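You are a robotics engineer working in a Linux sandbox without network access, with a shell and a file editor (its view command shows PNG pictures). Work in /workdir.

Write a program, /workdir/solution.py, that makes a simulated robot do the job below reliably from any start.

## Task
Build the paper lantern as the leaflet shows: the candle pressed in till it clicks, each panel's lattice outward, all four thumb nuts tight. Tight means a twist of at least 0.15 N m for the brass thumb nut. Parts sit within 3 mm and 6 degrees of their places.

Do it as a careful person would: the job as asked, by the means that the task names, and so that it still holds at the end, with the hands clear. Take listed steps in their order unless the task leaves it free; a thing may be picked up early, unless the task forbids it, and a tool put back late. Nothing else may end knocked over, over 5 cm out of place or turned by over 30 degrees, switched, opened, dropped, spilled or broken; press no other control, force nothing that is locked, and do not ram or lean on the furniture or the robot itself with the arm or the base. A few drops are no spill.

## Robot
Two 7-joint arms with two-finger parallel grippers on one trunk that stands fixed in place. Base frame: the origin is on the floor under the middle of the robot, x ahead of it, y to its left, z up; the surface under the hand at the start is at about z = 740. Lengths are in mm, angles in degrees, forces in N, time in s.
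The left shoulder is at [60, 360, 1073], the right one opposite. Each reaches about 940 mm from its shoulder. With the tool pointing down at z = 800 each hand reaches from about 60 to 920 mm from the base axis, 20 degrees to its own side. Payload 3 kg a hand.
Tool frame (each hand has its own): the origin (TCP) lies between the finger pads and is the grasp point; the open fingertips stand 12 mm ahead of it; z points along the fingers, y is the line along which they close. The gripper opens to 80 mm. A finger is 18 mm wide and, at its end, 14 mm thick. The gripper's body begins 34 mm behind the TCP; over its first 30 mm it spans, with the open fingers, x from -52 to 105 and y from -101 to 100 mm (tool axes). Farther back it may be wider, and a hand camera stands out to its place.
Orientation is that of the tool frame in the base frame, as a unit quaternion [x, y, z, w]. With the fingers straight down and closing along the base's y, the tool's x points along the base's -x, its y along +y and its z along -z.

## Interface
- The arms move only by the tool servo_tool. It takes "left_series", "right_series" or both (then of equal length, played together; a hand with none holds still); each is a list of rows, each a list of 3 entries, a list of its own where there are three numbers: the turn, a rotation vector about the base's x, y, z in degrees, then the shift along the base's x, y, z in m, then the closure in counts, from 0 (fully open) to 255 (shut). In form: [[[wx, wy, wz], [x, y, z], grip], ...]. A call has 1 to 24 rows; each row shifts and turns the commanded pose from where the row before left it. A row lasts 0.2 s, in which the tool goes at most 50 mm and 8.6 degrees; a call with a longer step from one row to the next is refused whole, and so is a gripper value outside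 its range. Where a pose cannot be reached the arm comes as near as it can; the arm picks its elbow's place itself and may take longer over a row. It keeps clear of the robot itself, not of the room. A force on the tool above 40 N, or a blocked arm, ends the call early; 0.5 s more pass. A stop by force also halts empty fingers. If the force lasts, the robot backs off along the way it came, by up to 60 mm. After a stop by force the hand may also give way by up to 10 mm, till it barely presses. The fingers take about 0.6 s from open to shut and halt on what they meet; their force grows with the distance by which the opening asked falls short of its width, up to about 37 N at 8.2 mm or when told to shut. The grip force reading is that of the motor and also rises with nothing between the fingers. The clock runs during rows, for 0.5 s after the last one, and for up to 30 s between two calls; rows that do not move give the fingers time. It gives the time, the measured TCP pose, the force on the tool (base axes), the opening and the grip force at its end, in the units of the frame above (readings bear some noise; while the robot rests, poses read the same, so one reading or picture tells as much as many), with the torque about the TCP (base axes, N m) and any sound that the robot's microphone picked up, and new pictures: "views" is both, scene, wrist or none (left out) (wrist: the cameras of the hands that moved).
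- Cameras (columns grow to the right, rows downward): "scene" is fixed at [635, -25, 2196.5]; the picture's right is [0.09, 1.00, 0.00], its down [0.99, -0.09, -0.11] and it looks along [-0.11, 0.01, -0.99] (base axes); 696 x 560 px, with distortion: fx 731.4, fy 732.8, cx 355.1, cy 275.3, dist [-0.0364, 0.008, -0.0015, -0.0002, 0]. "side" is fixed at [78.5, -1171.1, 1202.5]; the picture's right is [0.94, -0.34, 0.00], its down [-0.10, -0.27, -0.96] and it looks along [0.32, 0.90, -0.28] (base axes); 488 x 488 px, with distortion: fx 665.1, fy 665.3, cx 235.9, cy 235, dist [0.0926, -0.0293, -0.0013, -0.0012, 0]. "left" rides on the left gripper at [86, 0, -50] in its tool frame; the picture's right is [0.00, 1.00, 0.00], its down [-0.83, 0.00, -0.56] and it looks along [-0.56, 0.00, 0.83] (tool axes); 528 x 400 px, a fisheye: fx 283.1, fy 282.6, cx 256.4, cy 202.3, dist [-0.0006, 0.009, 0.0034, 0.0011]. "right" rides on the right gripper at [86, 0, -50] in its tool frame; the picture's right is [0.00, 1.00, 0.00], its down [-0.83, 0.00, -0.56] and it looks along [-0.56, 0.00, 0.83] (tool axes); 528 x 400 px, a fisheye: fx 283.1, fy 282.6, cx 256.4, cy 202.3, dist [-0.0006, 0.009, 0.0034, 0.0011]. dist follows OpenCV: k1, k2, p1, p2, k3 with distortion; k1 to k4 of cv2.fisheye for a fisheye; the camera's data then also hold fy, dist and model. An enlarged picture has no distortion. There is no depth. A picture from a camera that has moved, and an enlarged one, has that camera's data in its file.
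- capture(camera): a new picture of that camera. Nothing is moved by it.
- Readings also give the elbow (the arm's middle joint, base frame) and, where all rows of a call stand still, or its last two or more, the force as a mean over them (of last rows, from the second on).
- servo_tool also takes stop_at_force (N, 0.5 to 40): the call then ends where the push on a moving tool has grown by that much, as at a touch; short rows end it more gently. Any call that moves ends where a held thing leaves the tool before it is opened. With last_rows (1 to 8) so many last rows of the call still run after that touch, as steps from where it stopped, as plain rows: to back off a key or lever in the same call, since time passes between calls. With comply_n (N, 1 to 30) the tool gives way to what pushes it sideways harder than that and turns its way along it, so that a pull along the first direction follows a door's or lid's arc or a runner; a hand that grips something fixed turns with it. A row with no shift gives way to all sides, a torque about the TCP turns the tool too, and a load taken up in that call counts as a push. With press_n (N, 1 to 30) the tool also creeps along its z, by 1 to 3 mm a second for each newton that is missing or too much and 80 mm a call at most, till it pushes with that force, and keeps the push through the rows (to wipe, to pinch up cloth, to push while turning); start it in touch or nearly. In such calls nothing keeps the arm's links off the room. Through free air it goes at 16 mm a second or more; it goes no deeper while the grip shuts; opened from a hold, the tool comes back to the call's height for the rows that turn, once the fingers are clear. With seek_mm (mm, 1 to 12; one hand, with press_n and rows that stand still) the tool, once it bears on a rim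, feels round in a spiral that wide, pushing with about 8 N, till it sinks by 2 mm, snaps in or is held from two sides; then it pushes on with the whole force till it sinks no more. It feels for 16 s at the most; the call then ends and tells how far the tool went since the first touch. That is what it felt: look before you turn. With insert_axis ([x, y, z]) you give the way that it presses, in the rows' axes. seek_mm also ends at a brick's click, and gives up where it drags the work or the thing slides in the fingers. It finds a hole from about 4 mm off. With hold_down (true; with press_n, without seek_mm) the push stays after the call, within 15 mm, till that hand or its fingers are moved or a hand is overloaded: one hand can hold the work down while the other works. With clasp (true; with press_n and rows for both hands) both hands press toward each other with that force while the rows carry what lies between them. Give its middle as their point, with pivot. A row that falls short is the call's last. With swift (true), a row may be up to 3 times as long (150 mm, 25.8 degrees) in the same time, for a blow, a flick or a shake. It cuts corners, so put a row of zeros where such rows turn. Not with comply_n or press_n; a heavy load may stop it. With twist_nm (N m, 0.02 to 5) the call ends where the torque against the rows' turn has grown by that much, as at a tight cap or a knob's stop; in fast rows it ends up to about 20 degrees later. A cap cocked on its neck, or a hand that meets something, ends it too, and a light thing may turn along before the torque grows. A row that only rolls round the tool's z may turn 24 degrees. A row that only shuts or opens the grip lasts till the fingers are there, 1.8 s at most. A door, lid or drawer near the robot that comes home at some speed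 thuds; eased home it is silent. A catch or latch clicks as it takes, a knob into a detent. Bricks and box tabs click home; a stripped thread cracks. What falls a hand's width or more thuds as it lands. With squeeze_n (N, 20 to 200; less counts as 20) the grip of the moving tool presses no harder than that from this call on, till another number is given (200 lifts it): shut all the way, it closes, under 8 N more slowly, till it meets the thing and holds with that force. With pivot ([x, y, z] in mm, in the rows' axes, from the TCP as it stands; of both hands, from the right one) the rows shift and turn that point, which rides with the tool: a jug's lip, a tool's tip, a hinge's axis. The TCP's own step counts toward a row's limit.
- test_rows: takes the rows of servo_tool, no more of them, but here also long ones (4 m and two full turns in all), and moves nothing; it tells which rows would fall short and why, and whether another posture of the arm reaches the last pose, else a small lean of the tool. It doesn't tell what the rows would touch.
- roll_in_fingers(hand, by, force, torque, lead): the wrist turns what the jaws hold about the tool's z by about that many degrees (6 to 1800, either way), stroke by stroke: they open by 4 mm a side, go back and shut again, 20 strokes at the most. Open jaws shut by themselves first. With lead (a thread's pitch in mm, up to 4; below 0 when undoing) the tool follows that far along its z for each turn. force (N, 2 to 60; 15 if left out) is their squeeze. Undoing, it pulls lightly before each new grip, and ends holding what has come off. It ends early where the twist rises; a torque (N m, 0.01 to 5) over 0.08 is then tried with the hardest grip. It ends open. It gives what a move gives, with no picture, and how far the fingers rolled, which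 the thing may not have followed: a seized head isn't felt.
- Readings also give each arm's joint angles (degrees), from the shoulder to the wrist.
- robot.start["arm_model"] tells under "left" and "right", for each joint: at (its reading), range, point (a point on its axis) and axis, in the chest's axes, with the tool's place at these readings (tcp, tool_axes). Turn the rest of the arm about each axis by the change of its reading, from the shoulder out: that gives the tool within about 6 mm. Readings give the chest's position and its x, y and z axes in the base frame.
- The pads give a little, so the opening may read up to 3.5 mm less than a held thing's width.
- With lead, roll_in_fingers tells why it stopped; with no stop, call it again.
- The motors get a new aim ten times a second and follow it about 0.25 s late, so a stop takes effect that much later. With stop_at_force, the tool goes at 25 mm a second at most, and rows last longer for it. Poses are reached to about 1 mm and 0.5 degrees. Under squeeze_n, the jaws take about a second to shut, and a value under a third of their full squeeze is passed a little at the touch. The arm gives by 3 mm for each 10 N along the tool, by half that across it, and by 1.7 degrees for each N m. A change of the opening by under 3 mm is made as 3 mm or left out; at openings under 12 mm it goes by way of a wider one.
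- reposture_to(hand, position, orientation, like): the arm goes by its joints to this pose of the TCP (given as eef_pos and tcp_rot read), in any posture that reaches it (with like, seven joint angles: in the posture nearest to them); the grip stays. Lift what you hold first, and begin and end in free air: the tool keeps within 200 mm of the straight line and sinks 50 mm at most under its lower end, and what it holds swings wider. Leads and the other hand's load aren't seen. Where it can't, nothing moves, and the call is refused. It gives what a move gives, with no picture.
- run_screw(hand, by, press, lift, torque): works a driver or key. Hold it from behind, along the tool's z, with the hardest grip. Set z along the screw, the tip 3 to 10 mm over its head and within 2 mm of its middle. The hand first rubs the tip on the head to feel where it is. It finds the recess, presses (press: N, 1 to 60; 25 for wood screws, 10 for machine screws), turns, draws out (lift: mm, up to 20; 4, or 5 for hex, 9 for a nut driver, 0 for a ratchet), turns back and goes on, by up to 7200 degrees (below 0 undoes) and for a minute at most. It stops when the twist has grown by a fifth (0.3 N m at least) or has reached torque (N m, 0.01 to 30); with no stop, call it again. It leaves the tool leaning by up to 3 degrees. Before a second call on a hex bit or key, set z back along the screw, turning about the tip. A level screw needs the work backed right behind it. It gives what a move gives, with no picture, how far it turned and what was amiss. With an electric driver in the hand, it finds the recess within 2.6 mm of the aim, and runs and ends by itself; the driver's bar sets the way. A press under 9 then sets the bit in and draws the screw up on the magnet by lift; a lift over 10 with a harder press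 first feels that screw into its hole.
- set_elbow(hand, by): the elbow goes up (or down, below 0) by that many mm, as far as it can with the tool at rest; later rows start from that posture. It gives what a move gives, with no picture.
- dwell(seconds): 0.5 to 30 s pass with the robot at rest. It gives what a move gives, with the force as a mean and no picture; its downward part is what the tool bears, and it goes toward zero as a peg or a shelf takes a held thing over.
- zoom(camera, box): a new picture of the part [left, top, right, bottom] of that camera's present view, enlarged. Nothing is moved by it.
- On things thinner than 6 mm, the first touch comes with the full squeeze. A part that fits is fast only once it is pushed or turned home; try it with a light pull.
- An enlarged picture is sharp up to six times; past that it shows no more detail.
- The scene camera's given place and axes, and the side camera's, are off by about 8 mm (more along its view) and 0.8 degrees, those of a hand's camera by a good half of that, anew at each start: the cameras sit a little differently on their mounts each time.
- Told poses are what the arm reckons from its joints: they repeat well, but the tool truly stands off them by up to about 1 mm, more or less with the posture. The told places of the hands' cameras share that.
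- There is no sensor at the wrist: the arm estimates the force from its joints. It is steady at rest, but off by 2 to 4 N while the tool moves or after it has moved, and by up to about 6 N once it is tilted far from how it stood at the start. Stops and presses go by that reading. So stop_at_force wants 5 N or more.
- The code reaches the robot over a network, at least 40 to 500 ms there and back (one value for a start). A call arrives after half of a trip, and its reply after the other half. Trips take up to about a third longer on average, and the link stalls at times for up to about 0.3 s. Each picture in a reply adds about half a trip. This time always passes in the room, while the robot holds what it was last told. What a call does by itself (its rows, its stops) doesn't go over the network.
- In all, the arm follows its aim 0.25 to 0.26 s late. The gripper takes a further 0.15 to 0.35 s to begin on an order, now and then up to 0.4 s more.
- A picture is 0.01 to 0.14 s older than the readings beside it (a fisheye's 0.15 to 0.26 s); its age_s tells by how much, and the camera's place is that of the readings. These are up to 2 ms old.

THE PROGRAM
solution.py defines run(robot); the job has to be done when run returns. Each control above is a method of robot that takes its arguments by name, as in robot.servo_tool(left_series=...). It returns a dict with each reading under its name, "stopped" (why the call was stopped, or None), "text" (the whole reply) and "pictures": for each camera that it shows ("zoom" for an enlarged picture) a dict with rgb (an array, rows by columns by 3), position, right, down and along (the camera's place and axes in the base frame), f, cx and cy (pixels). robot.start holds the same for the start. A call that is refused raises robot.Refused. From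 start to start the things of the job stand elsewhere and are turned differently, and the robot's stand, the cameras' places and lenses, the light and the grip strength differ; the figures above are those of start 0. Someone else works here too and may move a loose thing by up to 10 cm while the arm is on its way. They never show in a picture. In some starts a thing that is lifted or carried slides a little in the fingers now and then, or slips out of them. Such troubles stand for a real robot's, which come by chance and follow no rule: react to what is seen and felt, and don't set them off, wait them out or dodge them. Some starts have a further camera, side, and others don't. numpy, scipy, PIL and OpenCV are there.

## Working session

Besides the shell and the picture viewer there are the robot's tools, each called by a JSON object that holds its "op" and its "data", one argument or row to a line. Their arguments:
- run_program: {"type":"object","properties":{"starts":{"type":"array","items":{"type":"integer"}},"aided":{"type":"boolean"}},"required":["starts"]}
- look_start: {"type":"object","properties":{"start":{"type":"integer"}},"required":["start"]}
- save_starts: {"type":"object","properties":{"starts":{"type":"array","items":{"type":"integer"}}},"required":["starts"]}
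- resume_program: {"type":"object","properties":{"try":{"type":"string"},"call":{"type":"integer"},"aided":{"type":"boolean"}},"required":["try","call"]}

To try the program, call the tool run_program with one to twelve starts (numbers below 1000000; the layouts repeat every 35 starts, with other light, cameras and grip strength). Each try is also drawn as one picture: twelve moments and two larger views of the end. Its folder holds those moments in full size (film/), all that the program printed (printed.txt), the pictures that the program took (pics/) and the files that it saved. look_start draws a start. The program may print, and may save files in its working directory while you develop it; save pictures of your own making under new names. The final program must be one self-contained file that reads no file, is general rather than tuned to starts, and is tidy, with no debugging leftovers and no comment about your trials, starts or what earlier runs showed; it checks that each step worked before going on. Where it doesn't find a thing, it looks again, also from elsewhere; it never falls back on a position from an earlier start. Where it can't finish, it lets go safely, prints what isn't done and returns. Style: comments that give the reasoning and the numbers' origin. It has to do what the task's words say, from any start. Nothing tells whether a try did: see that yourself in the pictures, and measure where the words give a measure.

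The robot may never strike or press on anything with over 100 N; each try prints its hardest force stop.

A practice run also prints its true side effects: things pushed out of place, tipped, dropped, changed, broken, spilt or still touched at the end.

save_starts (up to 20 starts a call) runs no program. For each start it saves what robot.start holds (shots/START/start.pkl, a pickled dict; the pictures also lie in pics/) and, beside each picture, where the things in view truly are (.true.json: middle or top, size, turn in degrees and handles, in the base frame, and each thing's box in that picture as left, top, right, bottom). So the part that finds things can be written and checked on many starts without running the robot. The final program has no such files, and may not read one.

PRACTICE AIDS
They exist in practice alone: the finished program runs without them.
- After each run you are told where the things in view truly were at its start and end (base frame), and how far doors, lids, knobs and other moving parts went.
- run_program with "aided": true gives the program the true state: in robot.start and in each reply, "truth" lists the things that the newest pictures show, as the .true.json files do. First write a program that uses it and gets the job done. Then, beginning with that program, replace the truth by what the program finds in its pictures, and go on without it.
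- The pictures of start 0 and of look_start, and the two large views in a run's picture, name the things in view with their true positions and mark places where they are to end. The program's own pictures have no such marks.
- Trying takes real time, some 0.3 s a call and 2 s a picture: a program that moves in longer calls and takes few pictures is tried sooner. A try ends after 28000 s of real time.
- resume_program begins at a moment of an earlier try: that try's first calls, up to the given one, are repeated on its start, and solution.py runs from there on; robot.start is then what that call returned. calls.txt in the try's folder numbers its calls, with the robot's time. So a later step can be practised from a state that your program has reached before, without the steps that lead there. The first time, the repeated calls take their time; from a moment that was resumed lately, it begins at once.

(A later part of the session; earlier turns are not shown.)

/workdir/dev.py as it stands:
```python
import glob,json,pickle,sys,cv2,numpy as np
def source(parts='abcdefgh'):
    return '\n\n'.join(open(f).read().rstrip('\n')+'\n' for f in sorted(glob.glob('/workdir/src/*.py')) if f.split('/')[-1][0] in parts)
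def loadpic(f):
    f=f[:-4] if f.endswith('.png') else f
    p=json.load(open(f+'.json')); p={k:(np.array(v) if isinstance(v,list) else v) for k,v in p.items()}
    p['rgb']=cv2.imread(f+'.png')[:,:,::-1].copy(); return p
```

```bash
cd /workdir; cat src/d_arm.py src/e_plan.py
```

```text
# ---------------------------------------------------------------------------------------------
# An arm
# ---------------------------------------------------------------------------------------------

UPPER_ARM, FOREARM = 327.0, 393.0   # from the arm's model
LONGEST_STRETCH = 708.0             # a little short of straight
STRIDE = 35.0                       # a row may go 50 mm and 8.6 degrees


class Setback(Exception):
    """A step did not work out; it may be tried again."""


def between(start, end, share):
    result = np.eye(4)
    result[:3, :3] = Rotation.from_rotvec(turn_between(start, end) * share, degrees=True).as_matrix() @ start[:3, :3]
    result[:3, 3] = start[:3, 3] + (end[:3, 3] - start[:3, 3]) * share
    return result


def line(start, end, step=STRIDE):
    """The poses on the straight way, one for each row."""
    count = int(max(np.linalg.norm(end[:3, 3] - start[:3, 3]) / step, np.linalg.norm(turn_between(start, end)) / 8)) + 1
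    return [between(start, end, (k + 1) / count) for k in range(count)]


class Arm:
    def __init__(self, robot, name):
        self.robot, self.name = robot, name
        self.side = 1 if name == "left" else -1
        self.shoulder = np.array([60.0, 360.0 * self.side, 1073.0])
        self.hand = Thing("hand", np.eye(4), solids=[])      # holds what the fingers hold
        self.mount = Thing("camera", MOUNT, solids=[])
        self.balance = self.lens = None
        self.closure = 0
        self.read(robot.start)
        # Rows count from the pose last commanded, and the joints stick by up to 0.5 mm short of
        # that, so the commanded pose is kept apart from the measured one.
        self.aim = self.hand.pose

    def read(self, reply):
        measured = pose(*reply[self.name + "_eef_pos"])
        measured[:3, :3] = Rotation.from_quat(reply[self.name + "_tcp_rot"]).as_matrix()
        self.hand.pose = measured
        self.opening = reply[self.name + "_opening"]
        self.force = np.array(reply[self.name + "_ft_force"])
        self.torque = np.array(reply[self.name + "_ft_torque"])
        self.reply = reply

    def rows(self, path, start):
        return {self.name + "_series": [
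            [turn_between(a, b).tolist(), ((b[:3, 3] - a[:3, 3]) / 1000).tolist(), self.closure]
            for a, b in zip([start, *path], path)]}

    def follow(self, path, **options):
        """Goes through these poses; gives why it was stopped, or None."""
        for first in range(0, len(path), 24):
            part = path[first:first + 24]
            self.read(self.robot.servo_tool(**self.rows(part, self.aim), **options))
            if self.reply["stopped"]:
                self.aim = self.hand.pose
                return self.reply["stopped"]
            self.aim = part[-1]
        return None

    def move(self, target, step=STRIDE, **options):
        return self.follow(line(self.aim, target, step), **options)

    def travel(self, path):
        """Along a way that is meant to be free, till the arm is at rest."""
        stopped = self.follow([*path, path[-1]])
        if stopped:
            raise Setback(f"the {self.name} arm was stopped on its way: {stopped}")
        if np.linalg.norm(self.hand.pose[:3, 3] - self.aim[:3, 3]) > 8:
            self.aim = self.hand.pose
            raise Setback(f"the {self.name} arm fell short of its goal")

    def steer_to(self, target, point=(0, 0, 0), tolerance=0.35):
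        """Brings a point that rides with the tool over its place at the target pose. The joints
        stick short of their aim, so the aim is shifted by most of what is still missing."""
        lag = self.aim[:3, 3] - self.hand.pose[:3, 3]
        aim = pose(*lag) @ target
        for _ in range(6):
            stopped = self.follow([*line(self.aim, aim, 10), aim])
            if stopped:
                raise Setback(f"the {self.name} arm was stopped while it lined up: {stopped}")
            miss = apply(target, point) - apply(self.hand.pose, point)
            if np.linalg.norm(miss[:2]) < tolerance:
                break
            aim = pose(*0.7 * miss.clip(-3, 3)) @ aim

    def sink_to(self, target, force):
        """Straight down to the target's height or till it pushes with that force; gives how far
        over the target it ended."""
        self.move(raised(self.aim, target[2, 3] - self.hand.pose[2, 3]), 5, stop_at_force=force)
        return self.hand.pose[2, 3] - target[2, 3]

    def open_to(self, width, **options):
        self.closure = int(round(255 * (1 - width / 80)))
        self.follow([self.aim], **options)

    def outward(self, T):
        return unit(T[:2, 3] - self.shoulder[:2])

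    def heading(self, T):
        return np.degrees(np.arctan2(*self.outward(T)[::-1]))

    def wrist_turn(self, T):
        """About what the last joint reads at this pose: the tool's yaw against the arm's heading."""
        return (self.side * (tool_yaw(T) - self.heading(T)) + 225) % 360 - 225

    def wrist(self, T):
        """It lies 207 mm behind the TCP and from there 88 mm across the tool, toward the shoulder."""
        behind = T[:3, 3] - 207 * T[:3, 2]
        inward = self.shoulder - behind
        return behind + 88 * unit(inward - (inward @ T[:3, 2]) * T[:3, 2])

    def stretch(self, T):
        return np.linalg.norm(self.wrist(T) - self.shoulder)

    def reaches(self, T):
        """The last joint turns from -209 to 119 degrees; some of that is spared."""
        return 230 < self.stretch(T) < LONGEST_STRETCH + 1 and -198 < self.wrist_turn(T) < 108

    def pulled_in(self, T):
        """The pose moved toward the shoulder as far as it takes to be in reach."""
        return pose(*-1.1 * max(self.stretch(T) - LONGEST_STRETCH + 2, 0) * self.outward(T)) @ T

    def forearm(self, T):
        """From the wrist toward the elbow, which is taken to stand lower than it does."""
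        wrist = self.wrist(T)
        span, back = np.linalg.norm(self.shoulder - wrist), unit(self.shoulder - wrist)
        rise = 0.7 * np.arccos(min(1.0, (FOREARM ** 2 + span ** 2 - UPPER_ARM ** 2) / (2 * FOREARM * span)))
        return wrist, np.cos(rise) * back + np.sin(rise) * unit(np.array([0, 0, 1]) - back[2] * back)

    def across(self, start, end, bulge):
        """A way that turns the last joint within its range and bulges by this much (x, y)."""
        turn = self.side * (self.wrist_turn(end) - self.wrist_turn(start)) + self.heading(end) - self.heading(start)
        unturned = turned(end, -turn)
        count = 1 + int(max((np.linalg.norm(end[:3, 3] - start[:3, 3]) + 3 * np.linalg.norm(bulge)) / STRIDE,
                            (abs(turn) + np.linalg.norm(turn_between(start, unturned))) / 8))
        way = []
        for share in np.arange(1, count + 1) / count:
            T = turned(between(start, unturned, share), turn * share)
            way.append(pose(*bulge * np.sin(np.pi * share)) @ T)
        return way

    def lookout(self, point, turn, height, short=86.0):
        """The upright tool at this wrist turn and height, its camera that far short of the point."""
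        yaw = self.heading(pose(*point)) + self.side * turn
        return self.pulled_in(pose(*point[:2], height, yaw) @ tool(MOUNT[0, 3] - short, 0, 0))

    def would_follow(self, path):
        """The robot's own word on a way. It takes 24 rows, 4 m and two turns, so it is told every
        few poses, of the first 85 at the most."""
        path = path[:85][::-4][::-1]
        return not any("fall short" in key for key in self.robot.test_rows(**self.rows(path, self.aim)))

    def view(self, picture):
        if self.balance is None:
            self.balance, self.lens = colour_balance(picture), Lens(picture)
        view = View(picture, self.mount, self.balance, hand_solids(self.opening))
        self.hand.pose = view.tool   # the camera's data tell it with more digits
        return view

    def look(self):
        return self.view(self.robot.capture(camera=self.name)["pictures"][self.name])

    def zoom(self, points, margin=8):
        """An enlarged picture of these points, or the wide one if they fill most of it."""
        lens = self.lens
        pixels = lens.project(apply(inverse(self.hand.pose @ self.mount.pose), points))
        pixels = np.clip(pixels, 0, lens.size)
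        half = np.maximum(np.ptp(pixels, axis=0) / 2 + margin, 36)
        if (half > 0.42 * lens.size).any():
            return self.look()
        middle = np.clip((pixels.min(0) + pixels.max(0)) / 2, half, lens.size - half)
        part = [int(v) for v in (*(middle - half), *(middle + half))]
        return self.view(self.robot.zoom(camera=self.name, box=part)["pictures"]["zoom"])
# ---------------------------------------------------------------------------------------------
# Choosing grips and ways
# ---------------------------------------------------------------------------------------------

CLEAR_HEIGHT = 948.0   # the lantern with a nut standing on a stud reaches up to 939


def hand_boxes(opening):
    """The hand as boxes in the tool frame (x, |y| and z, each from and to), as measured in
    pictures. All but the fingers carry a margin of 4 mm."""
    inner = opening / 2
    return np.array([
        [-9.5, 9.5, inner, inner + 15, -5, 10.5], [-6, 6, inner, inner + 15, 10, 12],   # fingertips
        [-11, 11, inner, inner + 19, -10, -5], [-12, 12, inner, inner + 28, -34, -10],  # fingers
        [-30, 30, 0, 105, -110, -33],                                                   # body
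        [70, 99, 0, 17, -110, -47], [28, 113, 0, 17, -110, -67],                        # camera
        [-57, -28, 0, 34, -110, -41],                                                   # plug
        [-68, 68, 0, 68, -270, -106]])                                                  # wrist


def box_gaps(points, boxes):
    """From the nearest of these points to the nearest of these boxes; 0 inside."""
    outside = np.maximum(boxes[:, None, 0::2] - points, points - boxes[:, None, 1::2]).clip(0)
    return np.sqrt((outside ** 2).sum(-1).min(initial=1e6))


def room(arm, T, opening, obstacles):
    """How far the hand and the forearm keep off the obstacles at this pose; 0 if they touch them
    or the table."""
    boxes = hand_boxes(opening)
    extremes = np.stack([boxes[:, 0:2], boxes[:, [3, 3]] * [-1, 1], boxes[:, 4:6]], 1) * T[2, :3, None]
    lowest = T[2, 3] + extremes.min(2).sum(1).min()
    if lowest < TABLE + 1:
        return 0.0
    obstacles = obstacles[obstacles[:, 2] > lowest - 25]
    wrist, toward_elbow = arm.forearm(T)
    along = np.clip((obstacles - wrist) @ toward_elbow, 0, FOREARM)
    forearm = np.linalg.norm(obstacles - wrist - np.outer(along, toward_elbow), axis=1).min(initial=1e3) - 75
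    local = apply(inverse(T), obstacles[np.linalg.norm(obstacles - T[:3, 3], axis=1) < 300])
    local[:, 1] = np.abs(local[:, 1])
    return max(0.0, min(forearm, box_gaps(local, boxes)))


def column_room(arm, T, opening, obstacles, straight=25):
    """The least room on the way up from this pose, whose first part has to be straight."""
    if not (arm.reaches(T) and arm.reaches(raised(T, straight))):
        return 0.0
    least = np.inf
    for height in (0, 15, 35, 60, 90, 130, 180):
        least = min(least, room(arm, arm.pulled_in(raised(T, height)), opening, obstacles))
        if least == 0:
            break
    return least


def load_room(load, T, obstacles):
    """How far the box around a thing keeps off the obstacles when the thing is at this pose."""
    corners = np.concatenate([solid.corners for solid in load.solids])
    near = obstacles[np.linalg.norm(obstacles - T[:3, 3], axis=1) < 200]
    return box_gaps(apply(inverse(T), near), np.c_[corners.min(0), corners.max(0)].reshape(1, 6))


def route(arm, start, goal, opening, obstacles, load=None, grip=None):
    """A clear way up, across and down, or None. load: what is held, with the tool at grip in its frame."""
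    hang, floors = 35.0, [CLEAR_HEIGHT]
    if load is not None:
        corners = apply(inverse(load.pose @ grip), load.corners())
        hang = max(12.0, *(T[2, 3] - apply(T, corners)[:, 2].min() for T in (start, goal)))
        floors = [TABLE + 45, TABLE + 110, CLEAR_HEIGHT]   # what is carried low cannot fall far
    inward = -arm.outward(between(start, goal, 0.5))
    aside = unit(goal[:2, 3] - start[:2, 3])[::-1] * [1, -1]
    for floor in floors:
        up, over = (raised(T, max(floor + hang - T[2, 3], 0)) for T in (start, goal))
        rising, sinking = (line(a, b) if a[2, 3] != b[2, 3] else [] for a, b in ((start, up), (over, goal)))
        margin = 0 if floor == CLEAR_HEIGHT else 12
        for bulge in (0 * inward, 70 * inward, 60 * aside, -60 * aside, 150 * inward):
            middle = arm.across(up, over, bulge)
            way = [arm.pulled_in(T) for T in rising + middle + sinking]
            margins = [0] * len(rising) + [margin] * len(middle) + [0] * len(sinking)
            if all(room(arm, T, opening, obstacles) > least
                   and (load is None or load_room(load, T @ inverse(grip), obstacles) > 2 + least)
                   for T, least in zip(way, margins)):
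                return way
    return None


class Grip:
    """A tool pose in a part's frame, the part's width there, and what speaks against this grip."""

    def __init__(self, place, width, cost):
        self.place, self.width, self.cost = place, width, cost
        self.opening = width + 14


def grips(width, places, yaws, leans, frame=np.eye(4)):
    """Leaning, and gripping off the first place, are for where nothing else reaches."""
    return [Grip(frame @ tool(*place, yaw, lean), width, abs(lean) / 8 + np.linalg.norm(np.subtract(place, places[0])) / 25)
            for place in places for yaw in yaws for lean in leans]


def both_ways(*angles):
    return [0] + [sign * angle for angle in angles for sign in (-1, 1)]


ALL_ROUND = range(0, 360, 15)
LYING = pose(z=18, pitch=90) @ pose(z=-CANDLE_LENGTH / 2)   # the candle on its side, seen from the table
# The fingertips stand 12 mm ahead of the TCP: these heights keep them 3 mm off what lies below.
GRIPS = {
    "base": grips(44, [(0, 0, BASE_TOP + 15)], ALL_ROUND, both_ways(10, 20)),   # by the cup
    "post": grips(20, [(0, 0, POST_LENGTH - 8)], (0, 90, 180, 270), both_ways(8, 16, 24, 32, 40)),
    "panel": grips(4.5, [(x, 0, PANEL_HEIGHT - 7) for x in both_ways(15, 30)], (0, 180), both_ways(8, 16, 24, 32)),
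    "frame": [grip for side in (0, 90, 180, 270) for grip in
              grips(26, [(x, 62, 15.5) for x in both_ways(20)], (0, 180), both_ways(10, 20), pose(yaw=side))],
    "nut": grips(23, [(0, 0, 15)], ALL_ROUND, [0]),   # upright, as it is to be turned about the tool's axis
    # Taken at a slant while it lies, the candle comes upright at the opposite slant.
    "candle": [Grip(tool(-1, 0, 35, 0, lean), 36, abs(lean - 45) / 8) for lean in (45, 40, 50)],
}
# For merely moving a part to a better place. Beside the posts the hand may have room only along
# the candle; it is then taken by its ends, above the wick.
ANY_GRIPS = {
    "nut": grips(23, [(0, 0, 16)], ALL_ROUND, both_ways(10, 20, 30) + [-42]),
    "candle": grips(36, [(0, 0, 19)], (0, 180), both_ways(15, 30, 42), inverse(LYING))
    + [Grip(inverse(LYING) @ pose(z=18) @ tool(0, 0, 0, yaw, lean) @ pose(z=-15.5), CANDLE_LENGTH, 3 + abs(lean) / 8)
       for yaw in (90, 270) for lean in both_ways(15, 30, 42)],
    "frame": GRIPS["frame"],
}
# Heights over its seat at which a part is lined up: just over where it first meets anything.
# A panel has to pass the studs' tips first, then the tops of the grooves.
LINE_UP = {"candle": (22,), "post": (24,), "panel": (158, 134), "frame": (27,), "nut": (13,)}


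class Seat(Thing):
    """Where a part is to go, in the lantern or on the table, and what speaks against this place."""

    def __init__(self, place, holder=None, cost=0.0):
        super().__init__("seat", place, holder, [])
        self.cost = cost

    def heights(self, kind):
        return (25,) if self.holder is None else LINE_UP[kind]


def plans_for(arm, thing, choices, seats, obstacles):
    """Ways (cost, grip, seat) in which this arm can take the thing and set it down."""
    plans = []
    for grip in sorted(choices, key=lambda grip: grip.cost):
        if plans and grip.cost > min(plan[0] for plan in plans):
            break
        start = thing.pose @ grip.place
        start_room = column_room(arm, start, grip.opening, obstacles)
        for seat in seats if start_room > 0 else []:
            end = seat.pose @ grip.place
            end_room = column_room(arm, end, grip.opening, obstacles, seat.heights(thing.kind)[0])
            if end_room > 0:
                # Room counts most; then a short way for the last joint, well within its range.
                turns = np.array([arm.wrist_turn(start), arm.wrist_turn(end)])
                plans.append((grip.cost + seat.cost + 10 / (1 + start_room) + 10 / (1 + end_room)
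                              + np.ptp(turns) / 300 + np.abs(turns + 30).sum() / 400, grip, seat))
    return plans
```

```bash
cd /workdir; cat src/f_bench.py; cat devlayer.py build.py
```

```text
# ---------------------------------------------------------------------------------------------
# What is where on the table
# ---------------------------------------------------------------------------------------------

ON_TABLE = (5, 5, 1.2, 0, 0, 4)   # the arm's own reckoning of heights is off by a millimetre or two
# How far a part may be off its place in what holds it, along and about its own axes.
PLAY = {"post": (0.5, 0.5, 0, 0.5, 0.5, 2), "panel": (2, 0.5, 0, 2, 0, 1), "frame": (1, 1, 0, 0, 0, 1),
        "candle": (1, 1, 0, 1, 1, 0), "nut": (0.5, 0.5, 0, 0, 0, 0)}
SEEN = 0.55   # the share of its edges that a part shows where it truly is; a wrong place gives 0.3 or less


class Bench:
    """The parts, the room around them, and the arms' ways through it."""

    def __init__(self, robot):
        self.arms = [Arm(robot, "right"), Arm(robot, "left")]
        self.things = []
        self.clutter = np.empty((0, 3))              # the surface of whatever else stands on the table
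        self.table = np.ones(GRID.shape[:2], bool)   # the cells that are bare, or bear one of the things
        self.overview = []
        self.base = None
        self.calibrated = False

    def of_kind(self, kind):
        return [thing for thing in self.things if thing.kind == kind]

    def group(self, thing):
        return [thing] + [other for other in self.things if other.sits_in(thing)]

    def others(self, thing):
        return [other for other in self.things if other is not thing and not other.sits_in(thing)]

    def load(self, arm):
        return next((thing for thing in self.things if thing.holder is arm.hand), None)

    def obstacles(self, without=None):
        return np.concatenate([self.clutter] + [apply(thing.pose, solid.surface)
                                                for thing in self.others(without) for solid in thing.solids])

    # ---- Ways

    def go(self, arm, goal):
        load = self.load(arm)
        grip = None if load is None else inverse(load.place)
        opening = max(arm.opening, 80 * (1 - arm.closure / 255))
        way = route(arm, arm.aim, goal, opening, self.obstacles(arm.hand), load, grip)
        if way is None:
            raise Setback(f"the {arm.name} arm has no clear way")
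        arm.travel(way)

    def park(self, arm):
        """High and off to its own side, out of the other arm's way and of its camera's sight."""
        place = tool(400, 560 * arm.side, 1120)
        if np.linalg.norm(arm.aim[:3, 3] - place[:3, 3]) > 20:
            self.go(arm, place)

    def use(self, arm):
        for other in self.arms:
            if other is not arm:
                self.park(other)
        return arm

    def nearest_arm(self, T):
        return min(self.arms, key=lambda arm: np.linalg.norm(T[:2, 3] - arm.shoulder[:2]))

    # ---- Looking around

    def look_around(self, shift=0):
        """Wide views of all the table from high up, each hand from its own side and the middle."""
        views = []
        for arm in self.arms:
            self.use(arm)
            for x, y in ((560, 290), (630, 50)):
                self.go(arm, tool(x - shift, (y + shift) * arm.side, 1200, lean=-20))
                views.append(arm.look())
        return views

    def chart(self, smallest):
        """Marks as clutter what the overview shows neither as table nor as a known thing, if it is
        this wide. Its height isn't seen: it is taken to be 90 mm at its near edge and to rise from
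        there as the leaflet does, at 60 degrees and to 280 mm."""
        green, shown = np.zeros(GRID.shape[:2]), np.zeros(GRID.shape[:2], bool)
        for view in self.overview:
            rows, columns, seen = view.look_up(grid_at(TABLE), view.uncovered(self.things))
            green, shown = np.maximum(green, view.materials[rows, columns, GREEN] * seen), shown | seen
        bare = green > 0.5
        foreign = ndimage.binary_opening(shown & ~bare, np.ones([int(smallest / CELL)] * 2))
        near_things = np.min([self.gap_to(thing) for thing in self.things], 0) < 30
        self.table = (shown | near_things) & ~foreign
        behind = np.cumsum(bare, 0) > 10   # not the floor before the table
        depth = np.arange(len(GRID))[:, None]
        depth = depth - np.maximum.accumulate(depth * ~foreign, 0)
        heights = (np.minimum(90 + 1.75 * CELL * depth, 280) * (foreign & behind))[::3, ::3]
        inner = ndimage.minimum_filter(heights, 3)
        self.clutter = np.concatenate([grid_at(TABLE + z)[::3, ::3][(heights >= z) & (inner < z + 20)]
                                       for z in range(10, 290, 20)])

    @staticmethod
    def gap_to(thing):
        """From each cell to the thing's outline, as seen from above."""
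        cells = np.round((thing.corners()[:, :2] - GRID[0, 0]) / CELL).astype(np.int32)
        outside = cv2.fillConvexPoly(np.ones(GRID.shape[:2], np.uint8), cv2.convexHull(cells[:, ::-1].copy()), 0)
        return ndimage.distance_transform_edt(outside) * CELL

    def survey(self):
        """Finds the large things, learns from the base how the cameras sit, then finds the rest."""
        self.overview = self.look_around()
        post_stand, panel_stand = Thing("post stand", pose(z=TABLE)), Thing("panel stand", pose(z=TABLE, yaw=-90))
        self.add(post_stand, *[Thing("post", pose(30 * i, 30 * j, 28), post_stand) for i, j in CORNERS])
        self.add(panel_stand, *[Thing("panel", pose(0, y, 8), panel_stand) for y in (-60, -20, 20, 60)])
        self.base = self.add(Thing("base", pose(z=TABLE)))
        self.chart(55)
        for arm in self.arms[::-1]:
            self.calibrate(self.use(arm))
        self.calibrated = True
        for stand in (post_stand, panel_stand):
            if not self.measure(self.overview, stand, 10):
                self.find_again(self.use(self.nearest_arm(stand.pose)), stand)
        self.add(Thing("frame", pose(z=TABLE)))
        self.add(Thing("candle", pose(z=TABLE) @ LYING))
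        for _ in range(4):   # a nut that the posts hide is looked for again when its turn comes
            nut = Thing("nut", pose(z=TABLE))
            if self.spot(self.overview, nut, self.table):
                self.things.append(nut)
        self.chart(20)

    def calibrate(self, arm):
        """A camera sits on its mount some 5 mm and half a degree off what is told. Views of the
        base from two heights and four sides agree only with the true mount."""
        views = []
        for turn, height in ((0, 1150), (90, 985), (0, 985), (-90, 985), (-180, 1050)):
            self.go(arm, arm.lookout(self.base.middle(), turn, height))
            views.append(arm.zoom(self.base.corners()))
        unknowns = [(self.base, (5, 5, 0, 0, 0, 3)), (arm.mount, (4, 4, 4, 0.5, 0.5, 0.5))]
        if fit(views, unknowns, self.things, 12, [self.base])[0] < SEEN:
            raise Setback("the views of the base don't agree")

    # ---- Finding and measuring one thing

    def measure(self, views, thing, span=6):
        """Fits the thing, and what it stands in, to the views; tells whether they show it there."""
        chain = [thing]
        while chain[-1].holder is not None:
            chain.append(chain[-1].holder)
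        root = chain.pop()
        if root.kind.endswith("stand"):   # the neighbours lean within their play too
            chain = self.group(root)[1:]
        before = [(part, part.place) for part in (root, *chain)]
        root.pose = raised(root.pose, TABLE - root.corners()[:, 2].min())
        unknowns = [(root, ON_TABLE, pose(*root.middle()))] + [(part, PLAY[part.kind]) for part in chain]
        parts = [thing] + [part for part in self.group(root) if part is not thing]
        found = fit(views, unknowns, self.things, span, parts)[0] > SEEN
        if not found:
            for part, place in before:
                part.place = place
        return found

    def spot(self, views, thing, where):
        """Searches these cells for a thing that stands on the table; tells whether it is there."""
        before = thing.pose
        score = search(views, self.group(thing), self.others(thing), where)
        if score > 0.55 and (not self.calibrated or self.measure(views, thing, 8)):
            return True
        thing.pose = before
        return False

    def add(self, thing, *contents):
        """Finds a new thing in the overview, or else in views from elsewhere."""
        self.things += [thing, *contents]
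        try:
            if not self.spot(self.overview, thing, self.table):
                self.find_anywhere(thing)
        except Setback:
            del self.things[self.things.index(thing):]
            raise
        return thing

    def find_anywhere(self, thing):
        for shift in (100, -40):
            if self.spot(self.look_around(shift), thing, self.table):
                return
        raise Setback(f"the {thing.kind} is not to be seen")

    def find_again(self, arm, thing):
        """For a thing that isn't where it was: someone may have moved it by up to 100 mm."""
        while thing.holder is not None:
            thing = thing.holder
        middle, views = thing.middle(), []
        near = self.table & (np.linalg.norm(GRID - middle[:2], axis=-1) < 160)
        for turn in (0, -70, 70):
            self.go(arm, arm.lookout(middle, turn, 1120))
            views.append(arm.look())
            if self.spot(views, thing, near):
                return
        if self.load(arm):
            raise Setback(f"the {thing.kind} is not where it was")
        self.find_anywhere(thing)
import time,traceback,functools,pickle,warnings
warnings.simplefilter('ignore')
np.set_printoptions(precision=2,suppress=True,linewidth=250)
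LOG=open('log.txt','w',buffering=1); ST=dict(calls=0,t=0,depth=0,n=0,job=None)
def log(*a): print(f"{ST['calls']:4d} {ST['t']:6.0f}"+'  '*ST['depth'],*a,file=LOG)
def pp(T):
    e=Rotation.from_matrix(T[:3,:3]).as_euler('ZYX',degrees=True)
    return '(%.1f %.1f %.1f|%.1f %.1f %.1f)'%(*T[:3,3],*e)
def sh(x):
    if isinstance(x,Seat): return 'seat'+pp(x.pose)
    if isinstance(x,Thing): return x.kind+pp(x.pose)
    if isinstance(x,Arm): return x.name
    if isinstance(x,Grip): return f'grip{pp(x.place)}c{x.cost:.1f}'
    if isinstance(x,np.ndarray): return pp(x) if x.shape==(4,4) else (str(x) if x.size<17 else '')
    if isinstance(x,tuple): return ' '.join(sh(y) for y in x)
    if isinstance(x,(float,np.floating)): return f'{x:.2f}'
    if isinstance(x,(int,str,bool,np.bool_,np.integer)) or x is None: return str(x)
    return ''
def draw(view,things):
    im=np.clip(view.rgb,0,255).astype(np.uint8)[:,:,::-1].copy()
    for t in things:
        if not len(t.edge_points): continue
        T=t.pose; P=apply(T,t.edge_points); G=t.edge_tangents@T[:3,:3].T
        e=find_edges(view,P,G,things,0.8)
        if e is None: continue
        for (u,v),w in zip(view.project(P[e[0]]),e[4]): cv2.circle(im,(int(round(u)),int(round(v))),0 if view.lens.focal[0]<500 else 1,(255,255,0) if w>0 else (255,0,255),-1)
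    return im
def traced(f,name,enter=False):
    @functools.wraps(f)
    def g(*a,**k):
        if enter: log('>',name,*[sh(x) for x in a]); ST['depth']+=1
        try: r=f(*a,**k)
        except Setback as e:
            if not getattr(e,'told',0): log('!!',name,e); e.told=1
            raise
        finally:
            if enter: ST['depth']-=1
        if not enter or r is not None: log(name,*[sh(x) for x in a if not enter],'=>',sh(r))
        return r
    return g
for c,names in ((Bench,'survey calibrate find_again find_anywhere'),(Fitter,'grasp put release move_aside look_over'),(Lantern,'place_base fit_candle press_candle fit_post fit_panel fit_frame fit_nut recover')):
    for n in names.split():
        if hasattr(c,n): setattr(c,n,traced(getattr(c,n),n,True))
for c,names in ((Fitter,'plan line_up choose_work_spot'),(Arm,'sink_to'),(Lantern,'confirm')):
    for n in names.split(): setattr(c,n,traced(getattr(c,n),n))
for n in 'groove_turn wick_turn lattice_turn'.split(): globals()[n]=traced(globals()[n],n)
_search=search
def search(views,group,others,where):
    r=_search(views,group,others,where); log('search',sh(group[0]),f'{r:.2f}'); return r
_fit=fit
def fit(views,unknowns,things,span,parts=None):
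    before=[u[0].pose for u in unknowns]; r=_fit(views,unknowns,things,span,parts)
    P=parts or [u[0] for u in unknowns]; tag=''
    if r[0]<.7 and r.max()<.9 or r[0]<.55 and P[0].kind!='panel' or ST.get('all'):
        tag=f"f{ST['calls']}_{ST['n']}"; ST['n']+=1; cv2.imwrite(tag+'.jpg',draw(views[-1],list({id(t):t for t in [*P,*things]}.values())))
    log('fit',len(views),' '.join(f'{p.kind}:{s:.2f}' for p,s in zip(P,r) if s>0 or p is P[0]),'|',' '.join(u[0].kind+pp(inverse(b)@u[0].pose) for u,b in list(zip(unknowns,before))[:4]),tag)
    return r
_steer=Arm.steer_to
def steer_to(s,target,point=(0,0,0),tolerance=0.35):
    c=ST['calls']; _steer(s,target,point,tolerance); log('steer',ST['calls']-c,'miss',apply(target,point)-apply(s.hand.pose,point),'lag',s.aim[:3,3]-s.hand.pose[:3,3],'q7',s.reply[s.name+'_joint angles'][6],round(s.wrist_turn(s.aim)),'stretch',round(s.stretch(s.aim)))
Arm.steer_to=steer_to
class Spy:
    def __init__(s,r): s._r=r; s.start=r.start; s.Refused=r.Refused
    def __getattr__(s,n):
        f=getattr(s._r,n)
        def g(**k):
            r=f(**k); ST['calls']+=1; ST['t']=r.get('time_s',ST['t'])
            if n=='test_rows':
                if any('fall short' in key for key in r): log('test_rows',r['text'][:300].replace('\n',' '))
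            elif n=='roll_in_fingers': h=k['hand']; log('roll',r['stopped'],r.get('fingers rolled'),r.get('strokes'),r[h+'_eef_pos'],'F',r[h+'_ft_force'],'T',r[h+'_ft_torque'],r.get('heard'))
            elif (r.get('stopped') and 'stop_at_force' not in k) or r.get('heard'): log('STOP',r.get('stopped'),'heard',r.get('heard'))
            elif r.get('stopped'): log('touch',r['stopped'][:110])
            if 'squeeze_n' in k: h='left' if 'left_series' in k else 'right'; log('shut',r[h+'_opening'],r[h+'_finger_force'])
            return r
        return g
_init=Lantern.__init__
def init(s,r): _init(s,r); ST['job']=s
Lantern.__init__=init
_run=run
def run(robot):
    t=time.time()
    try: _run(Spy(robot))
    except Exception: log(traceback.format_exc()); print(traceback.format_exc()[-600:])
    for th in ST['job'].things: log('end',sh(th))
    for a in ST['job'].arms: log('mount',pp(inverse(MOUNT)@a.mount.pose))
    print(f"real {time.time()-t:.0f}s cpu {time.process_time():.0f}s sim {ST['t']:.0f}s calls {ST['calls']}")
import sys
from dev import source
s=source()
if len(sys.argv)>1: s+='\n\n'+open('devlayer.py').read()
if len(sys.argv)>2: s+='\n\n'+open(sys.argv[2]).read()
open('solution.py','w').write(s)
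```

```bash
cd /workdir; cat src/g_job.py src/h_lantern.py
```

```text
# ---------------------------------------------------------------------------------------------
# Taking a part and setting it down
# ---------------------------------------------------------------------------------------------

# Over its grip, where the hand stops to measure a part.
HOVER = {"base": 150, "candle": 70, "post": 60, "panel": 60, "frame": 120, "nut": 70}
# How a part may lie in the fingers other than planned, along and about the tool's axes.
IN_HAND = {"base": (1.5, 0.5, 1, 1, 1, 3), "candle": (2, 0.4, 2, 0.5, 3, 0.5), "post": (2, 0.4, 1.5, 0.3, 2, 0.3),
           "panel": (0.7, 0.7, 0.3, 0.4, 0.5, 0.1), "frame": (1, 1, 1, 1, 1, 1), "nut": (1.5, 0.5, 1.5, 0, 0, 0)}
# With no more than this left to go, a part is in and may be let go.
NEARLY_HOME = {"candle": 6, "post": 7, "panel": 20, "frame": 5, "nut": 9}
# Where a part is tried when it doesn't go in at the measured place.
NUDGES = [(0, 0), (0, 0), (1, 0), (-1, 0), (0, 1), (0, -1)]


class NoWay(Setback):
    """No grip takes a part from where it is to where it belongs."""


class Fitter(Bench):
    def __init__(self, robot):
        super().__init__(robot)
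        self.work_spot = None
        self.grip = self.origin = None   # of the part that was taken last

    def plan(self, things, choices, seats):
        """The best arm, thing, grip and seat. seats: gives the seats for an arm and a thing."""
        plans = []
        for thing in things:
            obstacles = self.obstacles(thing)
            for arm in self.arms:
                if np.linalg.norm(thing.pose[:2, 3] - arm.shoulder[:2]) < 950:
                    plans += [(*plan, arm, thing) for plan in plans_for(arm, thing, choices, seats(arm, thing), obstacles)]
        for _, grip, seat, arm, thing in sorted(plans, key=lambda plan: plan[0])[:12]:
            start, end, kind = thing.pose @ grip.place, seat.pose @ grip.place, thing.kind
            lifted, lined_up = raised(start, self.lift(thing)), raised(end, seat.heights(kind)[0])
            coming = route(arm, arm.aim, arm.pulled_in(raised(start, HOVER[kind])), grip.opening, self.obstacles())
            going = route(arm, lifted, lined_up, grip.width, self.obstacles(thing), thing, grip.place)
            if coming and going and self.use(arm).would_follow([*coming, start, *going, end]):
                return arm, thing, grip, seat
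        raise NoWay(f"no grip takes the {things[0].kind} to its place")

    def lift(self, thing):
        """How far a part has to rise to be free of what it stands in."""
        return LINE_UP[thing.kind][0] if thing.sits_in(self.base) else 25

    def inspect(self, arm, thing):
        """Measures a part from where the hand is; tells whether it is there."""
        view = arm.zoom(thing.corners(), 14)
        if not self.measure([view], thing):
            return False
        if thing.kind == "post":
            turn = groove_turn([view], thing, self.things)
            if turn is None:
                turn = self.look_over(arm, thing, groove_turn, [(turn, 1000, 86) for turn in (0, -90, 80)])
            thing.place = thing.place @ pose(yaw=turn)
        return True

    def look_over(self, arm, thing, judge, lookouts):
        """Looks at a part from one place after another till the views tell which way round it is."""
        views = []
        for lookout in lookouts:
            self.go(arm, arm.lookout(thing.middle(), *lookout))
            views.append(arm.zoom(thing.corners(), 14))
            if not self.measure(views[-1:], thing):
                self.find_again(arm, thing)
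                views = []
            turn = judge(views, thing, self.things)
            if turn is not None:
                return turn
        raise Setback(f"the views don't tell which way round the {thing.kind} is")

    def take(self, things, choices, seats):
        """Picks one of the things up; gives the arm, the thing and its seat."""
        measured = None
        for _ in range(6):
            arm, thing, grip, seat = self.plan(things, choices, seats)
            kind, planned = thing.kind, thing.pose
            arm.open_to(grip.opening)
            hover = arm.pulled_in(raised(planned @ grip.place, HOVER[kind]))
            if np.linalg.norm(hover[:3, 3] - arm.aim[:3, 3]) > 10 or np.abs(turn_between(hover, arm.aim)).max() > 8:
                self.go(arm, hover)
            elif measured is thing:
                break
            if not self.inspect(arm, thing):
                self.find_again(arm, thing)
                if kind == "candle":
                    raise Setback("the candle has been moved")
                continue
            measured = thing
            if distance(planned, thing.pose) < 2 and np.abs(turn_between(planned, thing.pose)).max() < 5:
                break
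        else:
            raise Setback(f"the {kind} doesn't stay where it is seen")
        self.grasp(arm, thing, grip)
        return arm, thing, seat

    def grasp(self, arm, thing, grip):
        # A part in a slot is approached and drawn along its own lean, or it would drag its stand.
        kind, target = thing.kind, thing.pose @ grip.place
        axis = thing.pose[:3, 2] if thing.holder else np.array([0.0, 0.0, 1.0])
        arm.steer_to(pose(*22 * axis) @ target, tolerance=0.7)
        if arm.move(pose(*target[:3, 3] - arm.hand.pose[:3, 3]) @ arm.aim, 5, stop_at_force=8):
            raise Setback(f"the fingers met something on their way to the {kind}")
        arm.open_to(0, squeeze_n=25 if kind == "candle" else 200)   # wax is spared the full grip
        if abs(arm.opening - grip.width) > 3.5:
            arm.open_to(grip.opening)
            raise Setback(f"the fingers closed to {arm.opening} mm, not on the {kind}")
        height = self.lift(thing)
        self.grip, self.origin = grip, Seat(thing.place, thing.holder)
        # The pads centre the part between them and square it; along them it stays as it stood.
        offset = apply(inverse(target), arm.hand.pose[:3, 3]) * [1, 0, 1]
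        thing.holder, thing.place = arm.hand, pose(*-offset) @ inverse(grip.place)
        arm.travel(line(arm.aim, pose(*height * axis) @ arm.aim, 8))

    def aimed(self, seat):
        """The seat, shifted and turned with the posts around it, which have play in their sockets."""
        tops = np.array([apply(inverse(self.base.pose) @ post.pose, (0, 0, POST_LENGTH))[:2]
                         for post in self.posts_at(seat)])
        if not len(tops):
            return seat.pose
        places = PITCH * np.sign(tops)
        a, b = places - places.mean(0), tops - tops.mean(0)
        turn = np.degrees(np.arctan2((a[:, 0] * b[:, 1] - a[:, 1] * b[:, 0]).sum(), (a * b).sum()))
        return self.base.pose @ pose(*(tops - places).mean(0)) @ turned(seat.place, turn)

    def posts_at(self, seat):
        return [post for post in self.of_kind("post")
                if post.holder is seat.holder is self.base and distance(post.pose, seat.pose) < 95]

    def line_up(self, arm, thing, seat):
        """Measures the held part and its seat in the same picture, so that the camera's errors cancel."""
        kind, posts = thing.kind, self.posts_at(seat)
        if kind == "panel":
            sight = np.concatenate([apply(post.pose, [(14 * i, 14 * j, z) for i, j in CORNERS for z in (100, STUD_TOP)])
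                                    for post in posts])
        else:
            sight = np.r_[thing.corners(), apply(seat.pose, [(28 * i, 28 * j, 0) for i, j in CORNERS])]
        view = arm.zoom(sight)
        before = [(part, part.place) for part in (thing, self.base, *posts)]
        unknowns = [(self.base, (2, 2, 1, 0, 0, 1))] + [(post, PLAY["post"]) for post in posts]
        if kind != "panel":
            unknowns.append((thing, IN_HAND[kind], arm.hand.pose))
        lantern = self.group(self.base)
        shares = fit([view], unknowns, self.things, 4, [thing, *lantern])
        seen = max(share for share, part in zip(shares[1:], lantern) if part in (posts or [self.base]))
        if seen < SEEN or (kind != "panel" and shares[0] < SEEN):
            for part, place in before:
                part.place = place
        return kind == "panel" or shares[0] > SEEN, seen > SEEN

    def gauge_load(self, arm, thing, slack=1):
        """Measures how a part lies in the fingers; tells whether it is seen there."""
        views = [arm.zoom(thing.corners())]
        if thing.kind == "panel":   # what counts is its lower edge, which is seen end on
            end = 54 * np.sign(apply(inverse(thing.pose), views[0].camera[:3, 3])[0])
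            views.append(arm.zoom(apply(thing.pose, [(end, -6, 0), (end, 6, 0), (end, 0, 60), (1.1 * end, 0, 0)])))
        before = thing.place
        freedom = np.multiply(IN_HAND[thing.kind], (slack, 1, slack, 1, slack, 1))
        if fit(views, [(thing, freedom, arm.hand.pose)], self.things, 3 * slack)[0] > SEEN:
            return True
        thing.place = before
        return False

    def put(self, arm, thing, seat):
        kind, heights = thing.kind, seat.heights(thing.kind)
        in_lantern = seat.holder is self.base
        if kind == "panel":
            self.show_to_camera(arm, thing, seat)
        self.go(arm, raised(seat.pose @ inverse(thing.place), heights[0]))
        for nudge in NUDGES:
            for height in heights:
                if height != heights[0]:
                    arm.sink_to(raised(target, height), 6)
                if in_lantern:
                    held, there = self.line_up(arm, thing, seat)
                    if not held and not self.gauge_load(arm, thing, 4):
                        raise Setback(f"the {kind} is not seen in the fingers")
                    if not there:
                        self.find_again(arm, self.base)
                        self.go(arm, raised(seat.pose @ inverse(thing.place), heights[0]))
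                        break
                target = self.aimed(seat) @ pose(*nudge) @ inverse(thing.place)
                arm.steer_to(raised(target, height), thing.place[:3, 3], 0.35 if in_lantern else 3)
            else:
                left = arm.sink_to(raised(target, -4), 6) - 4
                if in_lantern and kind != "nut" and left < heights[-1] - 9:   # it has entered
                    left = arm.sink_to(raised(target, -4), 10) - 4 if left > 1.5 else left
                if left < (NEARLY_HOME[kind] if in_lantern else 4):
                    return target
                arm.travel(line(arm.aim, raised(arm.aim, heights[0] - left), 8))
        raise Setback(f"the {kind} doesn't go into its place")

    def show_to_camera(self, arm, thing, seat):
        """A dark panel shows against the bare table only, so it is measured there on its way."""
        self.go(arm, arm.pulled_in(pose(*-150 * arm.outward(seat.pose), 175) @ seat.pose @ inverse(thing.place)))
        if not (self.gauge_load(arm, thing) or self.gauge_load(arm, thing, 4)):
            raise Setback("the panel is not seen in the fingers")

    def release(self, arm, thing, seat):
        thing.hand_to(seat.holder)
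        thing.pose = self.aimed(seat) if seat.holder else seat.pose
        arm.open_to(self.grip.opening)
        self.rise(arm, HOVER[thing.kind])

    def rise(self, arm, height):
        arm.travel([arm.pulled_in(T) for T in line(arm.aim, raised(arm.aim, height), 15)])

    def carry(self, things, choices, seats):
        arm, thing, seat = self.take(things, choices, seats)
        self.put(arm, thing, seat)
        self.release(arm, thing, seat)
        return arm, thing, seat

    # ---- Making room

    def clearance(self, without):
        """From each cell to the table's edge or to the nearest clutter, low thing and tall thing."""
        gaps = {True: [], False: []}
        for thing in self.others(without):
            gaps[bool(thing.corners()[:, 2].max() > TABLE + 50)].append(self.gap_to(thing))
        far = [np.full(GRID.shape[:2], 999.0)]
        return (ndimage.distance_transform_edt(self.table) * CELL,
                np.min(gaps[False] + far, 0), np.min(gaps[True] + far, 0))

    def free_seats(self, arm, thing):
        """Places on the table, clear of the work spot, from which the part can be taken for fitting."""
        edge, low, tall = self.clearance(thing)
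        reach = np.linalg.norm(GRID - arm.shoulder[:2], axis=-1)
        fine = ((edge > 70) & (low > 70) & (tall > 110) & (reach > 380) & (reach < 640)
                & (np.linalg.norm(GRID - self.work_spot[:2, 3], axis=-1) > 240))
        costs = np.where(fine, np.linalg.norm(GRID - thing.pose[:2, 3], axis=-1) / 300 + 60 / (1 + low), np.inf)
        obstacles, seats = self.obstacles(thing), []
        while len(seats) < 6 and costs.min() < np.inf:
            cell = np.unravel_index(costs.argmin(), costs.shape)
            spot = pose(*GRID[cell], TABLE)
            if thing.kind == "candle":
                places = [spot @ pose(yaw=arm.heading(spot) + turn) @ LYING for turn in (-90, 0, 90, 180)]
            else:
                places = [spot @ pose(yaw=yaw_of(thing.pose) + arm.heading(spot) - arm.heading(thing.pose))]
            seats += [Seat(place, cost=costs[cell]) for place in places
                      if any(column_room(arm, place @ grip.place, grip.opening, obstacles) > 5
                             for grip in GRIPS[thing.kind][::3])]
            costs[np.linalg.norm(GRID - GRID[cell], axis=-1) < 70] = np.inf
        return seats

    def move_aside(self, things):
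        self.carry(things, ANY_GRIPS[things[0].kind], self.free_seats)

    def choose_work_spot(self, stuck):
        """Where both arms reach all corners of the lantern with upright tools and the hands have
        room beside the stands, near the base and with few small parts in the way. stuck: those
        that can't be moved yet."""
        gaps = [ndimage.distance_transform_edt(self.table) * CELL - 115, GRID[..., 0] - 420]
        gaps += [650 - np.linalg.norm(GRID - arm.shoulder[:2], axis=-1) for arm in self.arms]
        gaps += [self.gap_to(thing) - 170 for thing in self.things if thing.kind in ("post stand", "panel stand", "frame")]
        merit = np.minimum(np.min(gaps, 0), 10) - np.linalg.norm(GRID - self.base.pose[:2, 3], axis=-1) / 50
        for thing in self.of_kind("nut") + self.of_kind("candle"):
            gap = self.gap_to(thing)
            merit -= (gap < 120) * (1000 if thing in stuck else 8) + (gap < 170) * 8
        spot = pose(*GRID[np.unravel_index(merit.argmax(), merit.shape)], TABLE)
        # The last joint lacks a sixth of a full turn. With the base square to the arm that brings
        # the panels, that gap falls between two sides of the lantern.
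        heading = self.nearest_arm(self.of_kind("panel stand")[0].pose).heading(spot)
        yaw = yaw_of(self.base.pose)
        return spot @ pose(yaw=yaw + (heading - yaw + 45) % 90 - 45)
# ---------------------------------------------------------------------------------------------
# The leaflet's steps
# ---------------------------------------------------------------------------------------------

CANDLE_SEAT = 32.5   # the cup's floor, over the table
FRAME_SEAT = BASE_TOP + POST_LENGTH
NUT_SEAT = FRAME_SEAT + FRAME_THICKNESS
TIGHT = 0.25         # N m; the task asks for 0.15


class Lantern(Fitter):
    def __init__(self, robot):
        super().__init__(robot)
        self.fitted = []

    def loose(self, kind):
        return [thing for thing in self.of_kind(kind) if thing not in self.fitted]

    def vacant(self, kind, places):
        """Seats at those of these places on the base where no such part is fitted yet."""
        seats = [Seat(place, self.base) for place in places]
        taken = [thing.pose for thing in self.fitted if thing.kind == kind]
        return lambda arm, thing: [seat for seat in seats if all(distance(seat.pose, T) > 30 for T in taken)]

    def fit_part(self, kind, places):
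        """Takes a loose part to a vacant place; one that is out of reach for that is moved first."""
        try:
            arm, thing, seat = self.take(self.loose(kind), GRIPS[kind], self.vacant(kind, places))
        except NoWay:
            if kind not in ANY_GRIPS:
                raise
            self.move_aside(self.loose(kind))
            return None, None, None
        self.put(arm, thing, seat)
        return arm, thing, seat

    def confirm(self, arm, thing, seat):
        """The picture has to show the part in its seat, well within the task's 3 mm and 6 degrees."""
        if not self.inspect(arm, thing):
            raise Setback(f"the {thing.kind} is not seen in its place")
        if distance(thing.pose, seat.pose) > 2.5 or np.linalg.norm(turn_between(thing.pose, seat.pose)) > 5:
            raise Setback(f"the {thing.kind} is not in its place")
        self.fitted.append(thing)

    def clear_work_spot(self, kinds, radius):
        """Moves such parts away that lie this near to it; gives one that can't be moved, if any."""
        for thing in self.things:
            if thing.kind in kinds and distance(thing.pose, self.work_spot) < radius + 20 * (thing.kind == "candle"):
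                try:
                    self.move_aside([thing])
                except NoWay:
                    return thing
        return None

    def place_base(self):
        """The base is carried to where there is room to build on it."""
        stuck = []
        while not stuck or stuck[-1] is not None:
            self.work_spot = self.choose_work_spot(stuck)
            stuck.append(self.clear_work_spot(("nut", "candle"), 125))
            if stuck[-1] in stuck[:-1]:
                raise Setback("there is no room for the lantern")
        arm, *_ = self.carry([self.base], GRIPS["base"], lambda arm, thing: [Seat(self.work_spot)])
        if not self.inspect(arm, self.base):
            self.find_again(arm, self.base)
        for arm in sorted(self.arms, key=lambda other: other is not arm):
            self.calibrate(self.use(arm))
        self.fitted.append(self.base)
        self.clear_work_spot(("nut",), 175)   # beside the finished lantern the hand would have no room

    def fit_candle(self):
        candle, = self.of_kind("candle")
        if candle.holder is None:
            arm = self.use(self.nearest_arm(candle.pose))
            # From right over its middle both ends are in sight; far away, the camera gets there
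            # with the hand turned round.
            turns = (0, -90, 80) if distance(candle.pose, pose(*arm.shoulder)) < 700 else (-180, -140, -195)
            turn = self.look_over(arm, candle, wick_turn, [(turn, 985, 0) for turn in turns])
            candle.pose = candle.pose @ pose(z=CANDLE_LENGTH / 2, roll=turn) @ pose(z=-CANDLE_LENGTH / 2)
            arm, _, seat = self.fit_part("candle", [pose(z=CANDLE_SEAT, yaw=yaw) for yaw in ALL_ROUND])
            if arm is None:
                return
            self.release(arm, candle, seat)
        self.press_candle(self.use(self.nearest_arm(candle.pose)), candle)

    def press_candle(self, arm, candle):
        """With the fingertips, which stay apart for the wick, harder each time till it clicks."""
        arm.open_to(10)
        self.go(arm, arm.lookout(candle.middle(), 0, TABLE + CANDLE_SEAT + CANDLE_LENGTH + 50))
        if not self.inspect(arm, candle):
            self.find_again(arm, self.base)
            raise Setback("the candle is not seen in its cup")
        top = apply(candle.pose, (0, 0, CANDLE_LENGTH))
        touch = tool(*top[:2], top[2] + 12, tool_yaw(arm.aim))
        arm.steer_to(raised(touch, 10), tolerance=1)
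        for force in (12, 20, 28, 36):
            arm.sink_to(raised(touch, -16), force)
            if arm.reply.get("heard"):
                self.fitted.append(candle)
                break
        self.rise(arm, 50)
        if candle not in self.fitted:
            raise Setback("the candle did not click")

    def fit_post(self):
        places = [pose(PITCH * i, PITCH * j, BASE_TOP, np.degrees(np.arctan2(-j, -i)) - 45) for i, j in CORNERS]
        arm, post, seat = self.fit_part("post", places)
        self.release(arm, post, seat)
        self.confirm(arm, post, seat)

    def sort_out_panels(self):
        """Sees which face of each panel bears the lattice, from before the stand."""
        panels = self.of_kind("panel")
        arm = self.use(self.nearest_arm(panels[0].holder.pose))
        self.go(arm, arm.lookout(panels[0].holder.middle(), 0, 1050, 240))
        view = arm.zoom(np.concatenate([panel.corners() for panel in panels]))
        seen = self.measure([view], panels[0].holder)
        for panel in panels:
            turn = lattice_turn([view], panel, self.things) if seen else None
            if turn is None:
                turn = self.look_over(arm, panel, lattice_turn, [(turn, 1020, 200) for turn in (-50, 50, -100)])
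            panel.place = panel.place @ pose(yaw=turn)
        self.panels_known = True

    def fit_panel(self):
        if not self.panels_known:
            self.sort_out_panels()
        arm, panel, seat = self.fit_part("panel", [pose(yaw=90 * k) @ pose(0, -PITCH, BASE_TOP) for k in range(4)])
        self.release(arm, panel, seat)
        self.confirm(arm, panel, seat)

    def fit_frame(self):
        arm, frame, seat = self.fit_part("frame", [pose(z=FRAME_SEAT, yaw=90 * k) for k in range(4)])
        if arm:
            self.release(arm, frame, seat)
            self.confirm(arm, frame, seat)

    def fit_nut(self):
        if not self.loose("nut"):
            self.add(Thing("nut", pose(z=TABLE)))
        places = [pose(PITCH * i, PITCH * j, NUT_SEAT, yaw) for i, j in CORNERS for yaw in (0, 120, 240)]
        arm, nut, seat = self.fit_part("nut", places)
        if arm is None:
            return
        nut.hand_to(self.base)
        for _ in range(8):
            arm.read(arm.robot.roll_in_fingers(hand=arm.name, by=720, force=15, torque=TIGHT, lead=1.0))
            if arm.reply["stopped"]:
                break
        arm.aim = arm.hand.pose
        self.release(arm, nut, seat)
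        self.confirm(arm, nut, seat)

    panels_known = False

    def recover(self):
        for arm in self.arms:
            thing = self.load(arm)
            if thing is not None:
                raise Setback("still holding")
            if arm.aim[2, 3] < CLEAR_HEIGHT:
                self.rise(arm, 60)

    def build(self):
        self.survey()
        for kind, count, step in (("base", 1, self.place_base), ("candle", 1, self.fit_candle),
                                  ("post", 4, self.fit_post), ("panel", 4, self.fit_panel),
                                  ("frame", 1, self.fit_frame), ("nut", 4, self.fit_nut)):
            for _ in range(2 * count + 4):
                if sum(thing.kind == kind for thing in self.fitted) == count:
                    break
                try:
                    step()
                except Setback as setback:
                    print("Setback:", setback)
                    self.recover()
            else:
                raise Setback(f"the {kind} step failed")
        for arm in self.arms:
            self.park(arm)


def run(robot):
    lantern = Lantern(robot)
    try:
        lantern.build()
    except Setback as setback:
        print("Not done:", setback)
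```

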